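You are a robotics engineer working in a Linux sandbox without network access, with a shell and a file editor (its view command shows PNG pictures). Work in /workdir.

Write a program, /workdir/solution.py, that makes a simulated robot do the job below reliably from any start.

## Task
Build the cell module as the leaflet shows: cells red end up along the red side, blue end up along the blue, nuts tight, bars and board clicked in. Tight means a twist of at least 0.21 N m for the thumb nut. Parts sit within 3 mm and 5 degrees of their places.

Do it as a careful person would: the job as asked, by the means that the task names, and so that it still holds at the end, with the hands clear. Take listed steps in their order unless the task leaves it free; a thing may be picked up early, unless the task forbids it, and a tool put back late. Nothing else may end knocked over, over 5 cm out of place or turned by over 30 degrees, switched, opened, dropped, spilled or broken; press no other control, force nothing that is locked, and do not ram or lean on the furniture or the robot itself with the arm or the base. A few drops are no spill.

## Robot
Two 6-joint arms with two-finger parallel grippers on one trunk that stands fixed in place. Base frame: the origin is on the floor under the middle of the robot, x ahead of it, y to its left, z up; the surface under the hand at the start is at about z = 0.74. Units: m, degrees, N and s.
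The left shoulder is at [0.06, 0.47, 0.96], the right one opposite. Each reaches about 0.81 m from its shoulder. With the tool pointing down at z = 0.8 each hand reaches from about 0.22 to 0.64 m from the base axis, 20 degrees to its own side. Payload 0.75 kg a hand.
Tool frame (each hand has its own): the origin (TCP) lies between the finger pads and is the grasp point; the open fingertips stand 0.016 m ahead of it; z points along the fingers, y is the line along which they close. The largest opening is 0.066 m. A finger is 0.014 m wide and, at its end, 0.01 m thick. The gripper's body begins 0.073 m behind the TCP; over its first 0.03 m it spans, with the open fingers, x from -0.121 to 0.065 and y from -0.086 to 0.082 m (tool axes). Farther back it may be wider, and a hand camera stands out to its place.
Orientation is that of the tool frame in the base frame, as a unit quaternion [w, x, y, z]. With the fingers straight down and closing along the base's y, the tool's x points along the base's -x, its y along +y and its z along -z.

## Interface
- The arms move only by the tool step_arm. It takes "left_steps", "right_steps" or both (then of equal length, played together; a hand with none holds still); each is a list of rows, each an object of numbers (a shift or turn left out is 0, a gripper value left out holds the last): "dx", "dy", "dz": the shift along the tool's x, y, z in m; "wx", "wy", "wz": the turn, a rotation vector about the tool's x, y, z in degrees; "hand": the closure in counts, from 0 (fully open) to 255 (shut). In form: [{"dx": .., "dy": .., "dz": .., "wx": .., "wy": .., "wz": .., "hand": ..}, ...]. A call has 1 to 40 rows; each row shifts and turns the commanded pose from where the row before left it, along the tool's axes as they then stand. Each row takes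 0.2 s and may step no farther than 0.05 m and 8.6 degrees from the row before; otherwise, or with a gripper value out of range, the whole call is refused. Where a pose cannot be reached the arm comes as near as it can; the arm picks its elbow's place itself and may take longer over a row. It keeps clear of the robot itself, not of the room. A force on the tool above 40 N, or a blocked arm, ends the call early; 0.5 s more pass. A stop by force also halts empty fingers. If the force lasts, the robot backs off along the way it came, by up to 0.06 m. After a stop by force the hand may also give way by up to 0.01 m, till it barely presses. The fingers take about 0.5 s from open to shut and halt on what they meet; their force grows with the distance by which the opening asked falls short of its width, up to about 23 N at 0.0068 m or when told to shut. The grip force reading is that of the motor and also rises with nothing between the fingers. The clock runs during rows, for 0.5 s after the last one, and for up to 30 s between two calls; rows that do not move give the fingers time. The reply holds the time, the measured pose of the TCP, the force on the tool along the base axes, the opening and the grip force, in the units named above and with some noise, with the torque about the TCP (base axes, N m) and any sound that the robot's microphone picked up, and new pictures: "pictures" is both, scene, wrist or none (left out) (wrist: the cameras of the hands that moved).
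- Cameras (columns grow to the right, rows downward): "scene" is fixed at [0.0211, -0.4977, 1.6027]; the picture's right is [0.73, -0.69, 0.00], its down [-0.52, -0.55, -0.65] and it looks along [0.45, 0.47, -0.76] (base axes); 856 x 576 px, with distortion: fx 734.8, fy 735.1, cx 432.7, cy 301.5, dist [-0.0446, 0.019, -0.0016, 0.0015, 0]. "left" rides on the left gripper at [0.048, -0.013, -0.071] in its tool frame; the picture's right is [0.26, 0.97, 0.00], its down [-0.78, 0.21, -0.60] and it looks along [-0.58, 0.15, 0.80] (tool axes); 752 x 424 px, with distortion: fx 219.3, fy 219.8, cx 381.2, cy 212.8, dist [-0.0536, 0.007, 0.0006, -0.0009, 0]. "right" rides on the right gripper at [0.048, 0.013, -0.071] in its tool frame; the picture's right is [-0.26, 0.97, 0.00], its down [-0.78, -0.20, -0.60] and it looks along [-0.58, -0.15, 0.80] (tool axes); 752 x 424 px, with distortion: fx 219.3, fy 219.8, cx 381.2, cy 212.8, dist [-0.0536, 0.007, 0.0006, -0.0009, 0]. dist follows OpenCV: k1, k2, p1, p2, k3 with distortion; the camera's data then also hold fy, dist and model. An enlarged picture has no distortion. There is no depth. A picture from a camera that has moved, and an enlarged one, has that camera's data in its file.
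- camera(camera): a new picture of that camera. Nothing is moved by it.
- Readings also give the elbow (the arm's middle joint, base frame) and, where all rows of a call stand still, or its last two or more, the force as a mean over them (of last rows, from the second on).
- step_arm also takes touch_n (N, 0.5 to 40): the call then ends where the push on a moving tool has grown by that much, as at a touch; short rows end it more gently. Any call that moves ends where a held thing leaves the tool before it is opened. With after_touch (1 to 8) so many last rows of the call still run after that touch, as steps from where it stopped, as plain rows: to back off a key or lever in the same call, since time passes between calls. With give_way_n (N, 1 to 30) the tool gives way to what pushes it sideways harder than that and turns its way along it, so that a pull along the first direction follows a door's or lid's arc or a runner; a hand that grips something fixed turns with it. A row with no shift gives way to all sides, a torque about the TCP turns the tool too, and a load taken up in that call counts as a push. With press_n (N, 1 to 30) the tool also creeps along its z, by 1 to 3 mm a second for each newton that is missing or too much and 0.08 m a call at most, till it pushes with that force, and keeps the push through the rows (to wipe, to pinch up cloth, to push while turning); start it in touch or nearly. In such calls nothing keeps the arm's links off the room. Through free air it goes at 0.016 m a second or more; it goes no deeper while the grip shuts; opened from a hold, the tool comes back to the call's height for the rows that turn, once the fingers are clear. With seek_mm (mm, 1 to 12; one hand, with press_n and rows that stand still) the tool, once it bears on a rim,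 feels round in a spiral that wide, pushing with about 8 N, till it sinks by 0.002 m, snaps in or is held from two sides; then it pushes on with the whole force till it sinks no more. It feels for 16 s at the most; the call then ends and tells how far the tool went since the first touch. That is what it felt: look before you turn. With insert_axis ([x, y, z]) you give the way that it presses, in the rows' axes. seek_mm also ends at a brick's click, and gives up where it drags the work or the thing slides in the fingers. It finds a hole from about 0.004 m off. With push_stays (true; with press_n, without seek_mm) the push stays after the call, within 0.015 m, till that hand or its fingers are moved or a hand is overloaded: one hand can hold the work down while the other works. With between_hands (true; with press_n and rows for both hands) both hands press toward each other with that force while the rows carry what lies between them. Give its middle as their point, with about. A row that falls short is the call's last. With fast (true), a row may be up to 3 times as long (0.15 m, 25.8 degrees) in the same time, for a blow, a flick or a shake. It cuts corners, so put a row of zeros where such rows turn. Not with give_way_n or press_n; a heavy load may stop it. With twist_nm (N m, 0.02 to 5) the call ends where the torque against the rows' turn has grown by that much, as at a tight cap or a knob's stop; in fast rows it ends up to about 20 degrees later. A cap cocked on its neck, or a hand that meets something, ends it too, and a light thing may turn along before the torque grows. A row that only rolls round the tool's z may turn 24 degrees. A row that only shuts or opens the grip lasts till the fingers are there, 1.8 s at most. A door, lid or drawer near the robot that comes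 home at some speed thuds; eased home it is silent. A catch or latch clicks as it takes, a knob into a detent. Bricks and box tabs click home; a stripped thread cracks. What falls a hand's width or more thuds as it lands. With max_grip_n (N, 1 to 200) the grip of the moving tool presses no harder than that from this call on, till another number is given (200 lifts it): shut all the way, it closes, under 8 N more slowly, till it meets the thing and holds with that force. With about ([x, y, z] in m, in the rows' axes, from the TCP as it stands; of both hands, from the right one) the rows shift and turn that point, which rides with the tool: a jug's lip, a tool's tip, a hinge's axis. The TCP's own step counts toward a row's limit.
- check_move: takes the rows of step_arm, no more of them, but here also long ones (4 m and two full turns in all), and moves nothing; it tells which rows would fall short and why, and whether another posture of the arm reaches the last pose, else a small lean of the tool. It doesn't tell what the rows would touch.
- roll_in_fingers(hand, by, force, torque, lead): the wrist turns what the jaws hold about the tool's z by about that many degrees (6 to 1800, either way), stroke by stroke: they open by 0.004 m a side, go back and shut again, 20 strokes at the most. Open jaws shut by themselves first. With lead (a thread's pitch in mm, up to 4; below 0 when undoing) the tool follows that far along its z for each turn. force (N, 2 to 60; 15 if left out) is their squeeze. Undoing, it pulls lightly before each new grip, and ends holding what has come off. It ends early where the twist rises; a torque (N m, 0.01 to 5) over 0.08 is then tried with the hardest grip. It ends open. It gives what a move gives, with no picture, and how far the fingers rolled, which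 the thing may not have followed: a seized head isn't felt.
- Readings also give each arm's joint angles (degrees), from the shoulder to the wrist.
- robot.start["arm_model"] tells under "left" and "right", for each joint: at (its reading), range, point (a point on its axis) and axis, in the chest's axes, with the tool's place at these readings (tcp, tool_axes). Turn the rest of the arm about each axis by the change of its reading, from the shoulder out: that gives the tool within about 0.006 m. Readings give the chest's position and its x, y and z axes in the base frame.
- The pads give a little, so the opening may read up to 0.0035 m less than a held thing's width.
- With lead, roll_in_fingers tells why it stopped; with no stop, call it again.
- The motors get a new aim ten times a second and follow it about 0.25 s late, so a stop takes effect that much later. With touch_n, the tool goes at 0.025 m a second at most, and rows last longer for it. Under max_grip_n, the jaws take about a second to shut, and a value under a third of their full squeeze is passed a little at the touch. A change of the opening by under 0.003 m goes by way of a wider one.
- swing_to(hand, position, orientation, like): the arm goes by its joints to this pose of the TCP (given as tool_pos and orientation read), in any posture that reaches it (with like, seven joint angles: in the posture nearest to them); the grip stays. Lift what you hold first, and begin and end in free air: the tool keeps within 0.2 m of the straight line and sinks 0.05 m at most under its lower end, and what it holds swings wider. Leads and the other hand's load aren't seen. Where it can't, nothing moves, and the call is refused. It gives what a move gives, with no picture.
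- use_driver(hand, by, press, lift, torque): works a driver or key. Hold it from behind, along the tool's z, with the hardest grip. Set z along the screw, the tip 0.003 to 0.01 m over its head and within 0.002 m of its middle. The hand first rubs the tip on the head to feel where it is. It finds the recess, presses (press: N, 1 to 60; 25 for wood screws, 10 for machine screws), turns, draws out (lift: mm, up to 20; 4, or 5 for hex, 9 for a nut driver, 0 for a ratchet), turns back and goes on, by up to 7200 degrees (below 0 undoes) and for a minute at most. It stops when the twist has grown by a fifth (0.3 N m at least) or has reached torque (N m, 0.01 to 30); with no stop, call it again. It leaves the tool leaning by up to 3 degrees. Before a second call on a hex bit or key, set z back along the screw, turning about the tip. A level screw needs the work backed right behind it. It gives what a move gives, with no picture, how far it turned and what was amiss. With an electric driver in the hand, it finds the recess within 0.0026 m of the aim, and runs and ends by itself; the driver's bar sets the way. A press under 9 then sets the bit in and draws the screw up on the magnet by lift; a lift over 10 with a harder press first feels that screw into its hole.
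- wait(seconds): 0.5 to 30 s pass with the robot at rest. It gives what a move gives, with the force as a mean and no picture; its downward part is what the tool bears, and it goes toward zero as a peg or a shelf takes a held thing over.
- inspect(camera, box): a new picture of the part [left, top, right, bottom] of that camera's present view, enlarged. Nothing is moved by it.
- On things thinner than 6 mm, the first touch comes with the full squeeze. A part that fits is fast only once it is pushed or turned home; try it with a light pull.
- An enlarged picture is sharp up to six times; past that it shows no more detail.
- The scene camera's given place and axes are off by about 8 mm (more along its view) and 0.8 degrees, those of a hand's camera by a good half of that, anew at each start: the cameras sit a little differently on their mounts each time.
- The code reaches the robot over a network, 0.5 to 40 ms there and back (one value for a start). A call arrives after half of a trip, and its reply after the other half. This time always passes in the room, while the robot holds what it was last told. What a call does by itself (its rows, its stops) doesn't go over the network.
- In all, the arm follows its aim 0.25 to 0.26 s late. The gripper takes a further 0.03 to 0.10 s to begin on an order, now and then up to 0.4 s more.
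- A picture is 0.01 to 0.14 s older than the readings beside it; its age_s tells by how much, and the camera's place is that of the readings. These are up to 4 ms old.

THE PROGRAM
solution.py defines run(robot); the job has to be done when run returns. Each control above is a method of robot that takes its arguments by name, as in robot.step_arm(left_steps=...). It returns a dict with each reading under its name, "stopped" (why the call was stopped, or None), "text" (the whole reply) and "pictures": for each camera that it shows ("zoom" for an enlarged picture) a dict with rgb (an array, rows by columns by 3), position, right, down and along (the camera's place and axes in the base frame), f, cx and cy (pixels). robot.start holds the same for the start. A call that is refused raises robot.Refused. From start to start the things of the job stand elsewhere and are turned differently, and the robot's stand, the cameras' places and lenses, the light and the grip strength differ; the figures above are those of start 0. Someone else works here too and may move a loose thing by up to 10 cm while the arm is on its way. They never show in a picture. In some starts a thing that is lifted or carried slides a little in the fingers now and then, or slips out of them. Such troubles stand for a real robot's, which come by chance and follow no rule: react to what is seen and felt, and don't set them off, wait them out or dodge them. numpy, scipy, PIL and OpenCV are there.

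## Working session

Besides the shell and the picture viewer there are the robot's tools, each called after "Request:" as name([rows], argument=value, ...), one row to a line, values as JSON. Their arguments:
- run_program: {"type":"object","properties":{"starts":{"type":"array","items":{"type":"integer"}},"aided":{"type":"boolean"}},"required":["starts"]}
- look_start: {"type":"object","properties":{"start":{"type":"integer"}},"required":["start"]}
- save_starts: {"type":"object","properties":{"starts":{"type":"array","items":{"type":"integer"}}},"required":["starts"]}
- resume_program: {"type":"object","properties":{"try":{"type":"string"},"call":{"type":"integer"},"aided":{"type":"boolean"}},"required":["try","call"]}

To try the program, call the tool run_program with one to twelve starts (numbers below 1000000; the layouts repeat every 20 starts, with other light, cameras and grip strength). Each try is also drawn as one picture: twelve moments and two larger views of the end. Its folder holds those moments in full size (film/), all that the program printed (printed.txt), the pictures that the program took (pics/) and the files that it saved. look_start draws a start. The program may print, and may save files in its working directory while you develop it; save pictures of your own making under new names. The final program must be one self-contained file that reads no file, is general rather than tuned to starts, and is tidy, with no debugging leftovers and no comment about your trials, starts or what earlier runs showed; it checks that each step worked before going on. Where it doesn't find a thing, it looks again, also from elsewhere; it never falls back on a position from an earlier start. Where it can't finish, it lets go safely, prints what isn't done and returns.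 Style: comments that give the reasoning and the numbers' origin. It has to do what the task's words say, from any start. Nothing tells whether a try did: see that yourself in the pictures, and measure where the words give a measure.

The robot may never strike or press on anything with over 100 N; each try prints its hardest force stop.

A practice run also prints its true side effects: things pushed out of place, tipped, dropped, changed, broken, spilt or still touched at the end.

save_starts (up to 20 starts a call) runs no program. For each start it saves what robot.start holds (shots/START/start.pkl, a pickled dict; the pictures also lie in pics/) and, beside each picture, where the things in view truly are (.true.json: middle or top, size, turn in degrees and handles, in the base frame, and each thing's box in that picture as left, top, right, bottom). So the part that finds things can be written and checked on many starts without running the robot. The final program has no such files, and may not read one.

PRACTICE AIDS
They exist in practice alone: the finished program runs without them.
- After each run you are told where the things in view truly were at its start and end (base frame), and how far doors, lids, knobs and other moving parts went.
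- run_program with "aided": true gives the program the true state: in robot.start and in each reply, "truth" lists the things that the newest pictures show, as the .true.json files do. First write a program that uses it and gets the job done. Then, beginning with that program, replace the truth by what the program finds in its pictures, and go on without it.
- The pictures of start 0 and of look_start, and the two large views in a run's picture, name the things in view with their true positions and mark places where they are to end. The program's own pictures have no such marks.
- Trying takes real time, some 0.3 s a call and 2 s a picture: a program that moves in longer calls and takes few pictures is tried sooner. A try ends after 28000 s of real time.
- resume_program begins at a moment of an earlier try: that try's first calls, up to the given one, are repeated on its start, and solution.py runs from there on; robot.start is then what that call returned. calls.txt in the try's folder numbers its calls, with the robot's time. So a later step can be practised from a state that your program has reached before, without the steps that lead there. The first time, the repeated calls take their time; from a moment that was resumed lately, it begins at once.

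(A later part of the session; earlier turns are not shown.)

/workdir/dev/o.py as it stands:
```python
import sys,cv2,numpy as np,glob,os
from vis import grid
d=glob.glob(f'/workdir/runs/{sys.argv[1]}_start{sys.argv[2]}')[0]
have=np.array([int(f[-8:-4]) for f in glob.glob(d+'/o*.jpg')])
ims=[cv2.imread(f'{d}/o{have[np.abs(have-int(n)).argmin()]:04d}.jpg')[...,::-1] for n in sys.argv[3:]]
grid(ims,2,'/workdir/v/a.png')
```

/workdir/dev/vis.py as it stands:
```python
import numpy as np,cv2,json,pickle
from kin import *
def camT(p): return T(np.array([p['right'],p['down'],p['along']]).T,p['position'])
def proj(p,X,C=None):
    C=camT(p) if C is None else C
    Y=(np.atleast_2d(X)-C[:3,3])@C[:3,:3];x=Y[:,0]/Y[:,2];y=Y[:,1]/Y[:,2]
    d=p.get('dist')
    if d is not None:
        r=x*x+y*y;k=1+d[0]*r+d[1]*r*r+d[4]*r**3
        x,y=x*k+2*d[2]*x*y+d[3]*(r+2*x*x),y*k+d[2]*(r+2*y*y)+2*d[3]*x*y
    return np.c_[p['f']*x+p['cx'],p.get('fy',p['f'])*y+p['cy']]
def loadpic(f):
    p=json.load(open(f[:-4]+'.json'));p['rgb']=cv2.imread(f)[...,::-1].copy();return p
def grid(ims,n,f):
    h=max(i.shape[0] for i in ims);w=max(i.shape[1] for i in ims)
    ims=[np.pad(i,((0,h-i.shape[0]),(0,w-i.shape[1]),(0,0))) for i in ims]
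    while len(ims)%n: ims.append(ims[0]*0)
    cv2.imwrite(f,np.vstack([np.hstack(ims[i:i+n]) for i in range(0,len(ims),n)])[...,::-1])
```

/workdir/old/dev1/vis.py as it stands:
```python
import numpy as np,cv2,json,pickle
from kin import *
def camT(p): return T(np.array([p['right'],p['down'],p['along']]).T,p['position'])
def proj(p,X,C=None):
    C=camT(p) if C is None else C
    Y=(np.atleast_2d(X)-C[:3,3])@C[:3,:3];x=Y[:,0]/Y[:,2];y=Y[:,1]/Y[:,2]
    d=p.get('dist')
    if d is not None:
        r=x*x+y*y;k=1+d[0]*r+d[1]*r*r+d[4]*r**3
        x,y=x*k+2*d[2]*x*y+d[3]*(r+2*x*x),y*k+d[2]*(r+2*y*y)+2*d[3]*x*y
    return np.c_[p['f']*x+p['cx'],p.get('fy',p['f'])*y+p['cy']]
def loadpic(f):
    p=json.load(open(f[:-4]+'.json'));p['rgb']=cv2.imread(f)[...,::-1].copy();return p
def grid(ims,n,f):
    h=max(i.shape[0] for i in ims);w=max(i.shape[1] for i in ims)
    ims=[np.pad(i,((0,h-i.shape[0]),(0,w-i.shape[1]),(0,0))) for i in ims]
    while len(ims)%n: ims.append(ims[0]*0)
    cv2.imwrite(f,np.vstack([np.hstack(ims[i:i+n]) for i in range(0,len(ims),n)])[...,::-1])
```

```bash
cd /workdir; dev/L 018 2 4000 | sed -n 3p | cut -c1100-; grep -i -E 'sound|click' runs/018_start2/spy.txt | head; sed -n '/#1078 /,/#1089 /p;/#1107 /,/#1118 /p;/#1136 /,/#1149 /p' runs/018_start2/spy.txt | cut -c1-140;  sed -n '/#101[0-9] /p;/#10[2-5][05] /p' runs/018_start2/spy.txt | cut -c1-140; python dev/o.py 018 2 1008 1061 1077 1090 1119 1150
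```

```text
49.77:0.31 50.77:0.35 51.62:0.34 52.74:0.34 53.78:0.34 54.78:0.39 56.17:0.30 56.9:0.31 58.08:0.31 58.65:0.33 59.46:0.36 60.38:0.36 1002 t=1482 done -0.9222 (417.7 -89.9 740.4) -83.32
  #1078 t=1565 step_arm r 3  [0.3843, -0.1033, 0.8588] F [2.0, 3.0, 2.9] w 0.0118 
  #1079 t=1566 step_arm r 1  [0.3855, -0.1015, 0.8576] F [-6.3, -5.8, 1.7] w 0.0118 
      goal 5.9 [0.4 1.0 7.7|0.2 0.4 0.2]
  #1080 t=1566 step_arm r 1  [0.3849, -0.1002, 0.8546] F [-8.7, -9.9, 4.2] w 0.0118 
      goal 2.9 [-0.6 0.1 4.7|-0.0 0.1 -0.1]
  #1081 t=1567 step_arm r 1  [0.385, -0.1001, 0.8544] F [0.6, 1.6, 11.0] w 0.0118 
      goal -0.1 [-0.6 0.0 4.5|-0.0 0.3 -0.3]
  #1082 t=1569 step_arm r 9  [0.3838, -0.1013, 0.8496] F [5.0, 5.4, 21.2] w 0.0119 heard: snap
  #1083 t=1570 step_arm r 1  [0.3838, -0.1013, 0.8497] F [1.5, 2.7, 11.6] w 0.0118 
      goal -3.3 [1.0 -1.4 -0.2|-0.0 -0.1 -0.4]
  #1084 t=1572 step_arm r 9  [0.3838, -0.1013, 0.8495] F [-9.3, -10.1, 23.1] w 0.0118 
  #1085 t=1573 step_arm r 1  [0.3838, -0.1013, 0.8498] F [-0.9, -0.6, -3.3] w 0.0118 
  #1087 t=1575 step_arm r 1  [0.3838, -0.1013, 0.8499] F [-2.2, -2.9, -4.9] w 0.0118 
  #1088 t=1576 step_arm r 1  [0.3843, -0.1019, 0.8503] F [-2.1, -2.3, -3.1] w 0.0187 
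  #1089 t=1578 step_arm r 6  [0.3855, -0.1009, 0.8872] F [1.6, 2.2, -7.3] w 0.0187 
  #1107 t=1605 step_arm r 3  [0.4406, -0.103, 0.8616] F [-0.5, -0.7, 3.1] w 0.0116 
  #1108 t=1606 step_arm r 1  [0.4411, -0.1028, 0.8581] F [1.2, 1.0, 4.9] w 0.0116 
      goal 6.8 [-0.3 0.3 6.3|-0.1 0.1 -0.1]
  #1109 t=1606 step_arm r 1  [0.4404, -0.103, 0.8552] F [0.3, 0.3, 3.2] w 0.0116 
      goal 3.8 [0.0 -0.4 3.4|-0.1 0.1 -0.1]
  #1110 t=1607 step_arm r 1  [0.4408, -0.103, 0.8512] F [3.2, 3.3, 3.5] w 0.0116 heard: snap
      goal 0.8 [0.1 0.2 -0.7|0.4 0.1 -0.0]
  #1111 t=1608 step_arm r 1  [0.4409, -0.103, 0.8512] F [-12.9, -11.3, 2.6] w 0.0116 
      goal -2.2 [0.2 0.1 -0.6|0.1 -0.0 -0.0]
  #1112 t=1608 step_arm r 1  [0.4411, -0.103, 0.851] F [-0.1, 0.9, 13.2] w 0.0116 
      goal -5.2 [0.1 0.3 -0.8|0.1 0.1 0.1]
  #1113 t=1611 step_arm r 9  [0.441, -0.1029, 0.8508] F [3.0, 3.5, 28.1] w 0.0116 
  #1114 t=1612 step_arm r 1  [0.4409, -0.103, 0.8511] F [-1.2, 0.6, -2.1] w 0.0116 
  #1116 t=1613 step_arm r 1  [0.4407, -0.1031, 0.8513] F [1.3, 1.3, -1.6] w 0.0116 heard: pop
  #1117 t=1614 step_arm r 1  [0.4409, -0.103, 0.8507] F [9.8, 10.2, -1.4] w 0.0187 
  #1118 t=1616 step_arm r 6  [0.4408, -0.1031, 0.8852] F [3.2, 2.4, -7.3] w 0.0187 
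  #1136 t=1644 step_arm r 3  [0.4109, -0.1026, 0.8827] F [0.4, -0.5, 3.8] w 0.039 
  #1137 t=1645 step_arm r 1  [0.4114, -0.102, 0.8798] F [-2.5, -3.7, 3.1] w 0.039 
      goal 12.9 [-0.5 0.4 13.0|0.0 0.2 -0.4]
  #1138 t=1645 step_arm r 1  [0.4105, -0.1032, 0.8764] F [1.1, 0.7, 4.2] w 0.039 
      goal 9.9 [0.9 -0.5 9.6|-0.1 -0.0 -0.3]
  #1139 t=1646 step_arm r 1  [0.411, -0.1026, 0.8758] F [-6.8, -7.0, 5.7] w 0.039 
      goal 6.9 [0.3 0.0 9.0|0.0 -0.1 0.1]
  #1140 t=1647 step_arm r 1  [0.411, -0.1022, 0.8701] F [0.8, 1.1, 4.8] w 0.039 
      goal 3.9 [-0.1 0.1 3.3|0.0 0.0 0.2]
  #1141 t=1648 step_arm r 1  [0.4109, -0.102, 0.8677] F [2.0, 1.5, 3.6] w 0.039 heard: snap
      goal 0.9 [-0.2 0.1 0.9|0.3 0.0 0.3]
  #1142 t=1648 step_arm r 1  [0.4112, -0.1018, 0.8673] F [0.0, 0.4, 9.1] w 0.039 heard: pop
      goal -2.1 [-0.5 0.5 0.5|0.4 0.2 0.1]
  #1143 t=1649 step_arm r 1  [0.4113, -0.1017, 0.8671] F [-3.6, -4.2, 11.9] w 0.039 
      goal -5.1 [-0.7 0.6 0.3|0.4 0.3 0.1]
  #1144 t=1651 step_arm r 9  [0.4107, -0.1027, 0.8669] F [5.4, 5.2, 26.6] w 0.039 
  #1145 t=1652 step_arm r 1  [0.4111, -0.1026, 0.8677] F [3.1, 1.6, -0.4] w 0.039 
  #1147 t=1654 step_arm r 1  [0.4111, -0.1026, 0.8679] F [3.9, 4.0, -2.9] w 0.039 
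  #1148 t=1655 step_arm r 1  [0.4113, -0.1028, 0.868] F [4.4, 4.1, -1.7] w 0.0456 
  #1149 t=1657 step_arm r 6  [0.4104, -0.1037, 0.9036] F [2.2, 2.1, -7.0] w 0.0456 
  #1010 t=1497 step_arm r 4  [0.4225, -0.16, 0.8459] F [0.7, 0.1, 4.3] w 0.0424 
  #1011 t=1498 step_arm r 1  [0.4226, -0.1596, 0.8454] F [4.0, 1.8, 8.8] w 0.0287 
  #1012 t=1499 step_arm r 2  [0.4225, -0.1598, 0.8448] F [1.6, -0.8, 14.2] w 0.0287 
  #1013 t=1500 step_arm r 2  [0.4223, -0.1599, 0.8441] F [2.0, 2.6, 3.4] w 0.0282 
  #1014 t=1501 step_arm r 2  [0.4224, -0.1595, 0.8437] F [-3.0, -2.1, 5.1] w 0.0284 
  #1015 t=1502 step_arm r 1  [0.4223, -0.1596, 0.8435] F [2.4, 3.0, -0.7] w 0.0284 
  #1016 t=1502 step_arm r 1  [0.4224, -0.1595, 0.8433] F [-1.7, -1.3, 6.2] w 0.0284 
  #1017 t=1503 step_arm r 1  [0.4224, -0.1595, 0.843] F [0.0, 0.2, 10.9] w 0.0284 
  #1018 t=1504 step_arm r 1  [0.4224, -0.1594, 0.8428] F [-1.9, -3.5, 13.2] w 0.0284 
  #1019 t=1504 step_arm r 1  [0.4224, -0.1595, 0.8426] F [1.7, 0.1, 12.9] w 0.0284 
  #1020 t=1505 step_arm r 1  [0.4223, -0.1595, 0.8425] F [2.0, 1.2, 6.7] w 0.0284 
  #1025 t=1509 step_arm r 1  [0.4215, -0.1596, 0.8415] F [1.6, 0.7, 8.8] w 0.0289 
  #1030 t=1512 step_arm r 1  [0.4208, -0.1598, 0.8408] F [4.3, 3.7, 1.5] w 0.0292 
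  #1035 t=1516 step_arm r 1  [0.4207, -0.1596, 0.8403] F [1.6, 1.4, 4.1] w 0.0291 
  #1040 t=1520 step_arm r 1  [0.4208, -0.1594, 0.8402] F [5.0, 4.0, 5.9] w 0.0291 
  #1045 t=1524 step_arm r 1  [0.4208, -0.1593, 0.8402] F [-0.2, -1.5, 2.9] w 0.0291 
  #1050 t=1527 step_arm r 1  [0.4208, -0.1592, 0.8402] F [-3.1, -3.4, 0.3] w 0.0291 
  #1055 t=1531 step_arm r 1  [0.4204, -0.1592, 0.8401] F [5.8, 4.3, 5.8] w 0.0291 
```

View /workdir/v/a.png

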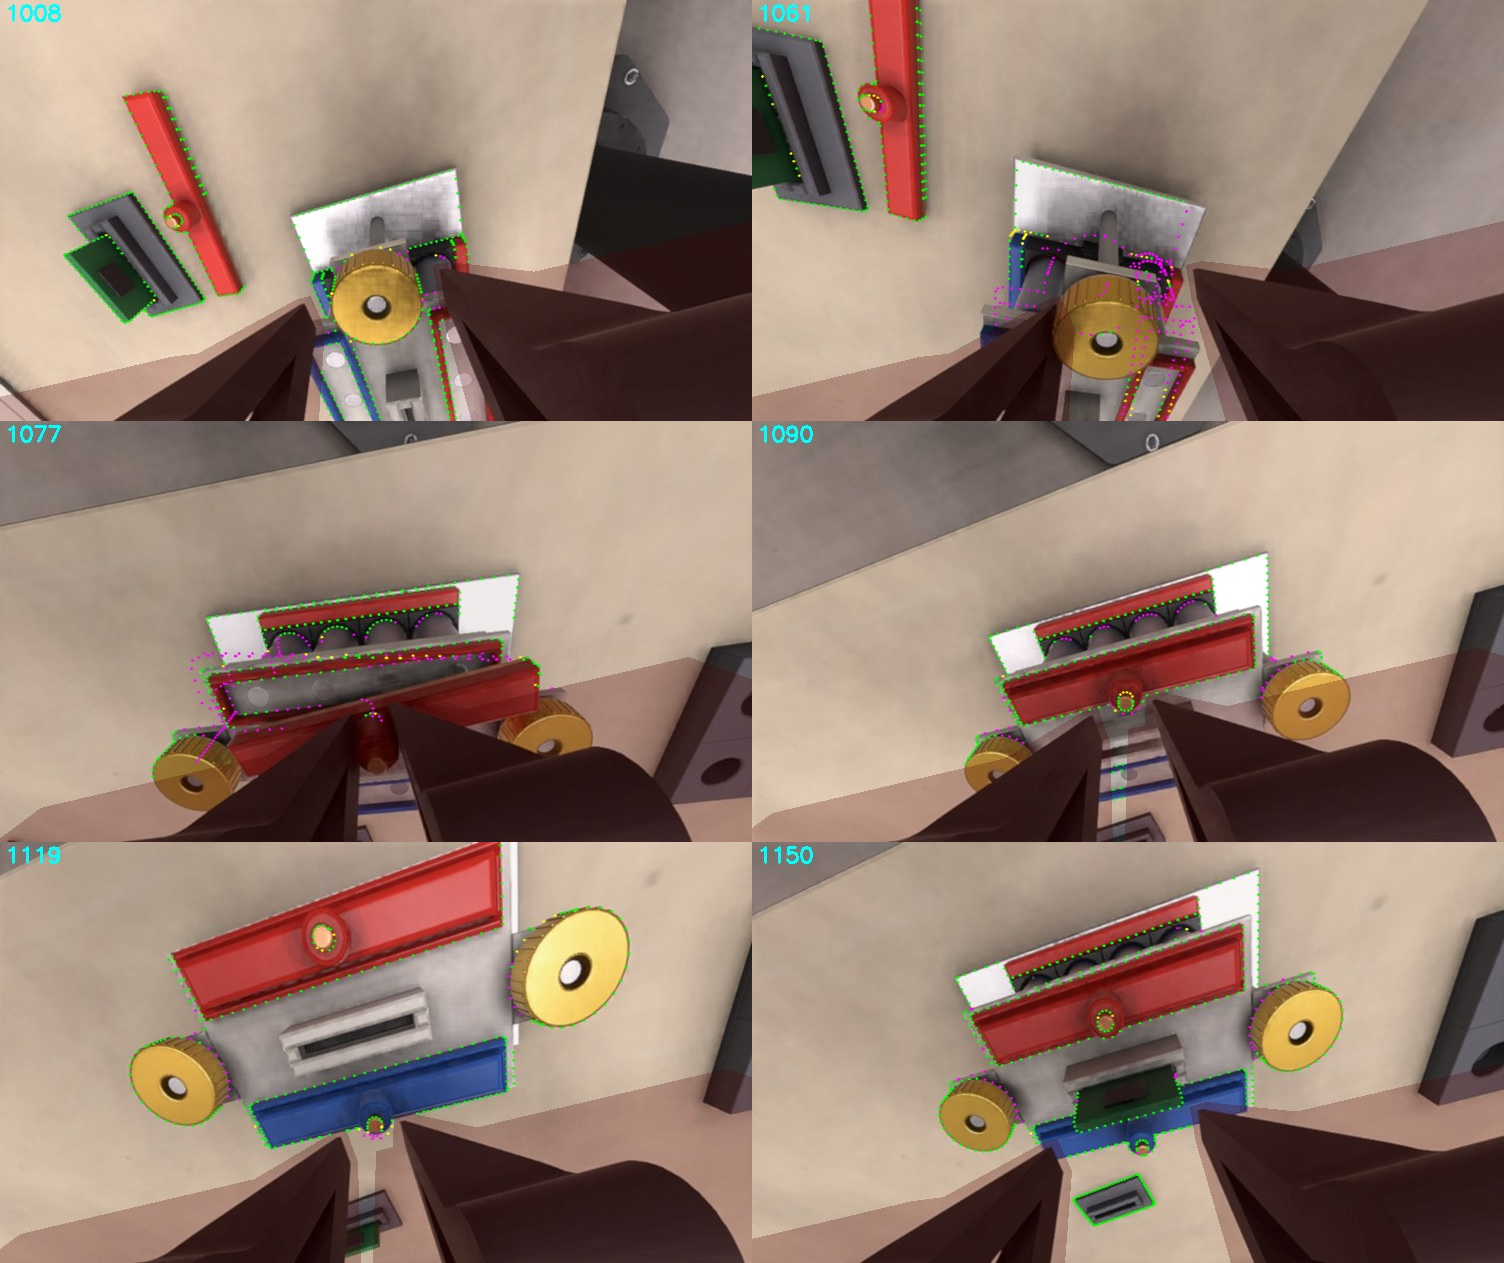

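```bash
cd /workdir; ls; ls src dev; wc -l src/*; cat solution.py
```

```text
dev
old
pics
runs
shots
solution.py
src
start0
v
dev:
D.pkl
L
V.pkl
__pycache__
core.py
d1.py
dims.py
ed.py
f1.py
f2.py
fing.pkl
fing.py
harness.py
kin.py
lp.py
m2.py
meas.py
mock.py
o.py
q1.py
q2.py
r1.py
r2.py
s1.py
s2.py
s3.py
s4.py
s5.py
s6.py
sc.pkl
snap.py
t1.py
t2.py
t3.py
t4.py
t5.py
t6.py
t7.py
t8.py
tv.py
vis.py

src:
p1_geom.py
p2_shapes.py
p3_view.py
p4_kin.py
p5_map.py
p6_eye.py
p7_arm.py
p8_plan.py
p9_job.py
   97 src/p1_geom.py
  179 src/p2_shapes.py
  314 src/p3_view.py
   78 src/p4_kin.py
  317 src/p5_map.py
   70 src/p6_eye.py
  282 src/p7_arm.py
  200 src/p8_plan.py
  420 src/p9_job.py
 1957 total
import sys
sys.path.insert(0,'/workdir/dev')
from harness import *
def run(robot):
    job=begin(robot,'017_start2/ck0880.pkl')
    try:
        A,B=job.steps[4]
        job.screw(A);checkpoint(job);job.screw(B);checkpoint(job)
        for step in job.steps[5:]:
            for seat in step:
                for _ in range(6):
                    if seat.part is None:
                        checkpoint(job)
                        try: job.advance(seat)
                        except Trouble as t: log('TROUBLE',t);return
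    except Exception: log(traceback.format_exc())
```

```bash
cd /workdir; cat src/p9_job.py
```

```text
# ---------------------------------------------------------------- the job

# The part of a hand camera's picture that looks between and past the fingers.
BOX = (150, 0, 610, 259)
# In mm: the top's upper face over the table, the height over it at which a nut meets the thread, and its pitch.
DECK, THREAD, LEAD = 80.9, 8, 1.25
# A stroke of three quarters of a turn: the jaws then shut across any offset that the last stroke
# had along them, so the nut stays on the wrist's axis and the module isn't walked over the table.
STROKE = 270 * DEG
# The wrist's reading includes up to 0.08 N m of its own friction; the task asks for 0.21 at the nut.
TIGHT = 0.38


class Seat:
    """A part's place in the module: its pose on the holder, and how it goes in."""

    def __init__(self, kind, place, depth, force, rest=np.eye(4)):
        self.kind, self.local, self.rest = kind, shift(*np.array(place) * MM) @ rest, rest
        self.depth, self.force, self.part = depth * MM, force, None


def leaflet_steps():
    """The leaflet's steps, in order; the seats within one step may be filled in any order."""
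    return [
        [Seat("strip", (0, 0, 6), 14, 4)],
        [Seat("cell", (x, -SOCKETS_Y, 6), 14, 4) for x in SOCKETS_X],
        [Seat("cell", (x, SOCKETS_Y, 6), 14, 4, FLIP) for x in SOCKETS_X],
        [Seat("top", (0, 0, 68), 21, 6)],
        [Seat("nut", (s * STUDS_X, 0, DECK + THREAD), 7.5, 4) for s in SIDES],
        [Seat("red bar", (0, -FRAMES_Y, DECK), 4.8, 20), Seat("blue bar", (0, FRAMES_Y, DECK), 4.8, 20)],
        [Seat("board", (0, 0, 89), 10, 20)],
    ]


class Job:
    def __init__(self, robot):
        self.robot, self.world, self.steps = robot, Map(), leaflet_steps()
        self.arms = [Arm(robot, self.world, side) for side in ("left", "right")]
        self.arms[0].other, self.arms[1].other = self.arms[::-1]

    @property
    def holder(self):
        return self.world.parts("holder")[0]

    def loose(self, kind):
        return [part for part in self.world.parts(kind) if part.parent is None]

    def note(self, *words):
        pass

    # ------------------------------------------------------------ looking

    def look(self, arm, fallen=False):
        return self.world.study(arm.view_of(arm.picture(BOX)), fallen)

    def look_at(self, arm, spot, distance, roll):
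        tool = arm.viewpoint(np.array([*spot[:2], TABLE]), distance, roll)
        if tool is not None:
            arm.travel(tool, 0, hand=None if arm.held else WIDEST)
        return tool is not None

    def survey(self):
        """Five views from each hand cover its half of the table and calibrate its arm."""
        for arm in self.arms[::-1]:
            side = np.sign(arm.shoulder[1])
            for n, (x, y, distance, roll) in enumerate((
                    (0.37, 0.04, 0.36, 0), (0.6, 0.04, 0.36, 30), (0.57, 0.33, 0.35, -45),
                    (0.38, 0.33, 0.36, -100), (0.45, 0.14, 0.3, 80))):
                if self.look_at(arm, (x, side * y), distance, side * roll * DEG):
                    view = arm.view_of(arm.picture(BOX))
                    if n in (0, 3):
                        arm.find_mount(view)
                    self.world.study(view)

    def watch(self, arm):
        """Look at the held part and at what lies under it. If it doesn't show where it was, it has
        slid in the fingers, so it is sought farther afield."""
        view = arm.view_of(arm.picture(BOX))
        seen = self.world.study(view)
        if arm.held not in seen:
            self.loosen_held(arm, 5 * MM, 10 * DEG)
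            if self.world.locate(view, arm.held) == THERE:
                seen.append(arm.held)
        return seen

    # ------------------------------------------------------------ taking and leaving

    def need(self, part):
        if part not in self.world.parts():
            raise Trouble(f"the {part.kind} was no longer where it had been seen")

    def take(self, arm, part, station, grasp):
        tool = station.best(arm, grasp)[1]
        opening = grasp.opening(tool, station.where, True)
        way = inv(part.pose) @ tool
        arm.travel(tool, 0.11, hand=WIDEST)
        self.look(arm)
        self.need(part)
        arm.descend(part.pose @ way, 0.036, 0.11, hand=opening)
        self.look(arm)
        self.need(part)
        arm.descend(part.pose @ way, 0.008, 0.036, pace=0.008)
        arm.descend(part.pose @ way, 0, 0.008, pace=0.004)
        self.close_on(arm, part, grasp, opening)
        arm.descend(arm.tool.pose, 0.03, 0, pace=0.008)

    def close_on(self, arm, part, grasp, opening):
        """The jaws centre the part and square it up; along the pads it stays where it was."""
        ideal, pinch = inv(grasp.local), shift(*grasp.pinch)
        off = min((gap(inv(arm.tool.pose) @ part.pose @ same @ pinch, ideal @ pinch) for same in alike(part.kind)),
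                  key=norm)
        arm.grip(0)
        self.note("took", part.kind, off, arm.opening)
        if not arm.grips(grasp.width):
            arm.grip(opening)
            raise Trouble(f"the {part.kind} wasn't between the fingers")
        arm.held, arm.grasp = part, grasp
        local = nudged(ideal @ pinch, off * (1, 0, 1, 0, 1, 0)) @ inv(pinch)
        self.world.attach(part, arm.tool, local, np.zeros((6, 6)))
        self.loosen_held(arm, 1.2 * MM, 2.5 * DEG)

    def loosen_held(self, arm, slide, pivot):
        """A held part can slide along the pads and pivot between them; it gives little in other ways."""
        lever = carry(arm.held.local[:3, 3] - PINCH)
        twist = 0.8 if arm.held.kind.endswith("bar") else 0.15
        doubt = spread(slide, 0.15 * slide, slide, 0.15 * pivot, pivot, twist * pivot)
        self.world.loosen(arm.held, lever @ doubt @ lever.T)

    def let_go(self, arm, parent, where, doubt):
        """Leave the held part at a pose in the parent's frame, and draw the hand clear of it."""
        part, arm.held = arm.held, None
        arm.relax()
        arm.grip(arm.grasp.width + 5.5 * MM)
        self.world.attach(part, parent, where, doubt)
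        arm.descend(arm.tool.pose, 0.035, 0, pace=0.008)
        return part

    def set_down(self, arm, station):
        part = arm.held
        where = station.best(arm, arm.grasp)[1] @ inv(arm.grasp.local)
        arm.travel(where @ inv(part.local), 0.05)
        self.loosen_held(arm, MM, 2 * DEG)
        self.watch(arm)
        arm.descend(where @ inv(part.local), 6 * MM, 0.05)
        self.note("down", arm.sink(where @ inv(part.local), 2))
        where[:2, 3] += (part.middle - apply(where, part.shape.middle))[:2]
        self.let_go(arm, None, where, flat_doubt(part.kind, 2 * MM, 2 * DEG))
        self.look(arm)

    def hand_over(self, giver, grasp, offer, way):
        """Turn a part over: the other hand takes it from another side."""
        taker, part = giver.other, giver.held
        way, opening = giver.grasp.local @ way, grasp.width + 0.012
        giver.travel(offer, 0)
        self.loosen_held(giver, MM, 2 * DEG)
        self.watch(giver)
        giver.offering, taker.parked = True, False
        try:
            taker.swing(part.pose @ way @ shift(z=-STANDOFF), hand=WIDEST)
            for back in (0.04, 0.01):
                view = taker.view_of(taker.picture(BOX))
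                verdict = self.world.locate(view, part)
                self.show(view)
                self.note("offered", verdict, gap(part.pose @ way, taker.tool.pose))
                taker.glide(part.pose @ way @ shift(z=-back), pace=0.008, hand=opening)
            taker.glide(part.pose @ way, pace=0.004)
            self.close_on(taker, part, grasp, opening)
            giver.held = None
            giver.grip(giver.grasp.width + 0.008)
            giver.glide(giver.tool.pose @ shift(z=-0.05), pace=0.01, free=False)
        finally:
            giver.offering = False
        giver.park()

    def show(self, view):
        pass

    def insert(self, arm, seat, station):
        part, local = arm.held, inv(self.holder.pose) @ station.best(arm, arm.grasp)[1] @ inv(arm.grasp.local)

        def aim(x=0.0, y=0.0):
            return self.holder.pose @ shift(x, y) @ local @ inv(part.local)

        def misfit():
            d = gap(part.pose @ inv(seat.rest), self.holder.pose @ local @ inv(seat.rest))
            return both(self.holder.pose[:3, :3].T) @ d

        # A cell passes the ledge of the cooling strip's pad 3 mm out from its socket.
        aside = 3 * MM * np.sign(seat.local[1, 3]) if seat.kind == "cell" else 0
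        high, low = 0.075 if seat.kind == "cell" else seat.depth + 0.04, seat.depth + 0.014
        arm.travel(aim(y=aside), high)
        self.loosen_held(arm, MM, 2 * DEG)
        self.watch(arm)
        arm.descend(aim(y=aside), low, high)
        for attempt in range(8):
            self.watch(arm)
            arm.descend(aim(), seat.depth + 6 * MM, low, pace=0.004)
            self.note("above", misfit())
            self.misfit = misfit
            height = arm.sink(aim(), seat.force, seat.depth)
            self.misfit = None
            self.note("sunk", misfit())
            arm.relax()
            self.world.loosen(self.holder, flat_doubt("holder", MM, 0.7 * DEG))
            self.loosen_held(arm, 0.7 * MM, 2 * DEG)
            self.watch(arm)
            self.note("seen", misfit())
            if misfit()[2] < 3 * MM:
                break
            arm.descend(aim(), low + 0.01, height, pace=0.004)
            arm.descend(aim(), low, low + 0.01, pace=0.004)
        else:
            raise Trouble(f"the {seat.kind} wouldn't go in")
        seat.part = self.let_go(arm, self.holder, local, spread(*[0.5 * MM] * 3, DEG, DEG, 0.5 * DEG))
        self.look(arm)
        self.note("left", misfit())

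    # ------------------------------------------------------------ the nuts

    def loosen_module(self, pivot, slide, spin):
        lever = carry(self.holder.pose[:3, 3] - pivot)
        self.world.loosen(self.holder, lever @ spread(slide, slide, 0, 0, 0, spin) @ lever.T)

    def draw_near(self, seat):
        """A nut needs an upright hand. Where neither reaches so far, pull the module nearer by that stud."""
        def pinch():
            return apply(self.holder.pose, (seat.local[0, 3], 0, 0.095))

        arm = min(self.arms, key=lambda arm: norm((pinch() - arm.chain.foot()[:3, 3])[:2]))
        away = (pinch() - arm.chain.foot()[:3, 3]) * (1, 1, 0)
        # An upright hand reaches 0.59 m at the studs' height, and works well up to 0.02 m short of that.
        if norm(away) < 0.578:
            return
        for tilt in np.arange(8, 41, 4) * DEG:
            way = hand_pose((0, 0, 0), np.arctan2(away[1], away[0]), tilt) @ shift(*-PINCH)
            if arm.strain(shift(*pinch()) @ way) < 1:
                break
        arm.travel(shift(*pinch()) @ way, 0.06, hand=0.045)
        self.look(arm)
        arm.descend(shift(*pinch()) @ way, 0, 0.06, pace=0.008)
        arm.grip(0)
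        pull = -(norm(away) - 0.565) * unit(away)
        arm.glide(shift(*pull) @ arm.tool.pose, pace=0.003, free=False)
        self.holder.correct(np.r_[pull, 0, 0, 0])
        self.loosen_module(pinch(), 2 * MM, 0.3 * DEG * norm(pull) / MM)
        self.note("drawn", arm.opening, pull)
        arm.relax()
        arm.grip(0.045)
        arm.descend(arm.tool.pose, 0.09, 0)
        self.look(arm)

    def slack(self, nut):
        """How far a nut still stands over the top."""
        return nut.local[2, 3] - DECK * MM

    def screw(self, seat, leave=None):
        """Turn a nut down till it leaves no more than so much slack or, without that, till it is tight."""
        self.draw_near(seat)
        nut, grasp = seat.part, grasps("nut")[0]
        cost, arm, _ = choose(self.arms, [Station("nut", nut.pose, [], seating=True)], grasp)
        if cost == np.inf:
            raise Trouble("no hand can stand upright over a nut")

        def over(spot, wrist):
            # 3 mm higher than on the table, so that the fingertips clear the bars' frames.
            tool = shift(*spot[:2], nut.pose[2, 3] + 3 * MM) @ grasp.local
            return tool @ pose(rz(wrist - arm.solve(tool)[5]))

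        # The camera tells the nut's height best with the top in the same picture.
        inward = self.holder.pose @ seat.local @ pose(rz(np.pi * (seat.local[0, 3] > 0))) @ grasp.local
        inward, opening = np.clip(arm.solve(inward)[5], -STROKE / 2, STROKE / 2), grasp.width + 0.012
        arm.travel(over(nut.middle, inward), 0.04, hand=opening)
        self.look(arm)
        arm.descend(over(nut.middle, inward), 0.012, 0.04, pace=0.008)
        anchor = None
        for _ in range(16):
            self.look(arm)
            self.note("slack", self.slack(nut) / MM, self.holder.pose[:3, 3], yaw_of(self.holder.pose) / DEG)
            if leave is not None and self.slack(nut) < leave:
                break
            arm.roll(-STROKE / 2 - arm.chain.q[5], 22 * DEG)
            base = over(nut.middle if anchor is None else (arm.chain.tool_at(anchor) @ arm.tool.local)[:3, 3], -STROKE / 2)
            arm.descend(base, 0, arm.height_over(base), pace=0.004)
            arm.grip(0)
            anchor = arm.chain.q if anchor is None else anchor
            self.note("grip", arm.opening, gap(arm.tool.pose, base))
            if not arm.grips(grasp.width):
                arm.grip(opening)
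                raise Trouble("the nut wasn't between the fingers")
            arm.push(base, 3)
            begin = arm.chain.q[5]
            tight = self.stroke(arm, near=self.slack(nut) < 2 * MM and leave is None)
            nut.correct(np.r_[0, 0, -LEAD * MM * (arm.chain.q[5] - begin) / (2 * np.pi), 0, 0, 0])
            self.world.loosen(nut, spread(0, 0, 0.5 * MM, 0, 0, 0))
            self.loosen_module(nut.pose[:3, 3], MM, (4 if tight else 1) * DEG)
            arm.relax()
            arm.grip(opening)
            arm.descend(arm.tool.pose, 0.035 if tight else 0.013, 0, pace=0.006)
            if tight:
                break
            arm.roll(inward - arm.chain.q[5], 22 * DEG)
        else:
            raise Trouble("a nut wouldn't run down")
        self.look(arm)
        self.note("done", self.slack(nut) / MM, self.holder.pose[:3, 3], yaw_of(self.holder.pose) / DEG)

    def stroke(self, arm, near):
        if not near:
            return arm.roll(STROKE, 15 * DEG, 0.15) and False
        n = 0
        while arm.chain.q[5] < STROKE / 2:
            arm.roll(DEG if arm.twist() > 0.16 else 4 * DEG, 2.1 * DEG)
            self.note("  ", arm.chain.q[5] / DEG, arm.twist())
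            n += arm.twist() > 0.3
            if arm.twist() > 0.9 or n > 22:
                return True

    # ------------------------------------------------------------ routes

    def target(self, seat):
        solids = self.world.solids(but=[arm.held for arm in self.arms])
        return Station(seat.kind, self.holder.pose @ seat.local, solids, seat.depth + 0.012, seating=True)

    def spots(self, part, rest):
        """Free poses in the middle of the table at which a part can be left for a better grasp."""
        others = [p for p in self.world.parts() if p is not part]
        yaws = (0,) if part.kind in ROUND else np.arange(0, 360 // len(alike(part.kind)), 30) * DEG
        for x, y in itertools.product(np.arange(0.34, 0.57, 0.03), np.arange(-0.36, 0.37, 0.03)):
            room = min(p.distance(np.array([[x, y, TABLE + 0.01]]))[0] for p in others)
            if room > np.abs(part.shape.points[:, :2]).max() + 0.03 and part.kind != "board":
                yield from (pose(rz(yaw), (x, y, TABLE)) @ rest for yaw in yaws)

    def by_way_of_table(self, part, seat, target, arms, before=(), only=None):
        """Cost, arm, grasp and spot of the best way to the seat with a stop on the table, for these arms
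        and the stations that they serve first."""
        others, best = self.world.solids(but=[part]), (np.inf, None, None, None)
        spots = [Station(part.kind, where, others) for where in self.spots(part, seat.rest)]
        listed = [(least(arms, [*before, spot], only) + least(self.arms, [spot, target]), spot) for spot in spots]
        for bound, spot in sorted(listed, key=first)[:30]:
            if bound + DETOUR < best[0] - 1:
                cost, arm, grasp = choose(arms, [*before, spot], only)
                cost += choose(self.arms, [spot, target])[0] + DETOUR
                best = min(best, (cost, arm, grasp, spot), key=first)
        return best

    def takings(self, taker, target):
        """The grasps with which a hand may take a part over, with the cost from there on, best first."""
        ideal, listed = choose(self.arms, [target])[0], []
        for grasp in grasps(target.kind):
            if (target.where @ grasp.local)[2, 2] < -0.8:
                by_table = np.inf if target.kind == "board" else ideal + DETOUR + 1
                listed.append((grasp.cost + min(target.best(taker, grasp)[0], by_table), grasp))
        return [entry for entry in sorted(listed, key=first) if entry[0] < np.inf]

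    def by_way_of_hands(self, source, target, giver):
        """Cost, arm and grasp of the best way to take up a part that the other hand has to take over."""
        best, takings = (np.inf, None, None), self.takings(giver.other, target)
        for bound, _, grasp in sorted(choices([giver], [source], None), key=first):
            if takings and bound + takings[0][0] + 2 * DETOUR < best[0]:
                onward = next((cost for cost, taking in takings if passes(grasp, taking)), np.inf)
                best = min(best, (grasp.cost + source.best(giver, grasp)[0] + onward + 2 * DETOUR, giver, grasp), key=first)
        return best

    def fetch(self, seat):
        """Take up the loose part that is the easiest to bring to this seat."""
        if seat.kind == "nut":
            self.draw_near(seat)
        target = self.target(seat)
        sources = {part: Station(part.kind, part.pose, self.world.solids(but=[part]), picking=True)
                   for part in self.loose(seat.kind)}
        parts = sorted(sources, key=lambda part: least(self.arms, [sources[part]]))
        ready = [part for part in parts if part.pose[:3, 2] @ target.where[:3, 2] > 0.9]
        nearest = sorted(parts, key=lambda part: least(self.arms, [sources[part], target]))
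        routes = [choose(self.arms, [sources[part], target]) + (part,) for part in nearest[:3]]
        if ready and min(map(first, routes)) > choose(self.arms, [target])[0] + DETOUR + 2:
            routes.append(self.by_way_of_table(ready[0], seat, target, self.arms, [sources[ready[0]]])[:3] + (ready[0],))
        for part in [part for part in parts if part not in ready][:3]:
            routes += [self.by_way_of_hands(sources[part], target, arm) + (part,) for arm in self.arms]
        cost, arm, grasp, part = min(routes, key=first, default=(np.inf, None, None, None))
        if cost == np.inf:
            raise Trouble(f"no {seat.kind} lies where a hand can take it")
        self.note("fetch", seat.kind, arm.side, grasp.tilt, "cost", cost, part.middle)
        self.take(arm, part, sources[part], grasp)

    def deliver(self, arm, seat):
        """Bring the held part one leg nearer to its seat."""
        target, detour = self.target(seat), (np.inf,)
        cost = choose([arm], [target], arm.grasp)[0]
        if cost > choose(self.arms, [target])[0] + DETOUR and (target.where @ arm.grasp.local)[2, 2] < -0.5:
            detour = self.by_way_of_table(arm.held, seat, target, [arm], only=arm.grasp)
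        self.note("deliver", arm.side, arm.grasp.tilt, cost, detour[0])
        if detour[0] < cost:
            return self.set_down(arm, detour[3])
        if cost < np.inf:
            return self.insert(arm, seat, target)
        for _, grasp in self.takings(arm.other, target):
            cost, offer, way = meeting(arm, grasp) if passes(arm.grasp, grasp) else (np.inf, None, None)
            if cost < np.inf:
                return self.hand_over(arm, grasp, offer, way)
        raise Trouble(f"there is no way to bring the {seat.kind} to its seat")

    def advance(self, seat):
        holding = [arm for arm in self.arms if arm.held]
        if holding:
            self.deliver(holding[0], seat)
        else:
            self.fetch(seat)

    def recover(self):
        for arm in self.arms:
            if arm.held and not arm.grips(arm.grasp.width):
                self.world.remove(arm.held)
                arm.held = None
            arm.rise()


# What a stop on the table adds to a route's cost.
DETOUR = 3
```

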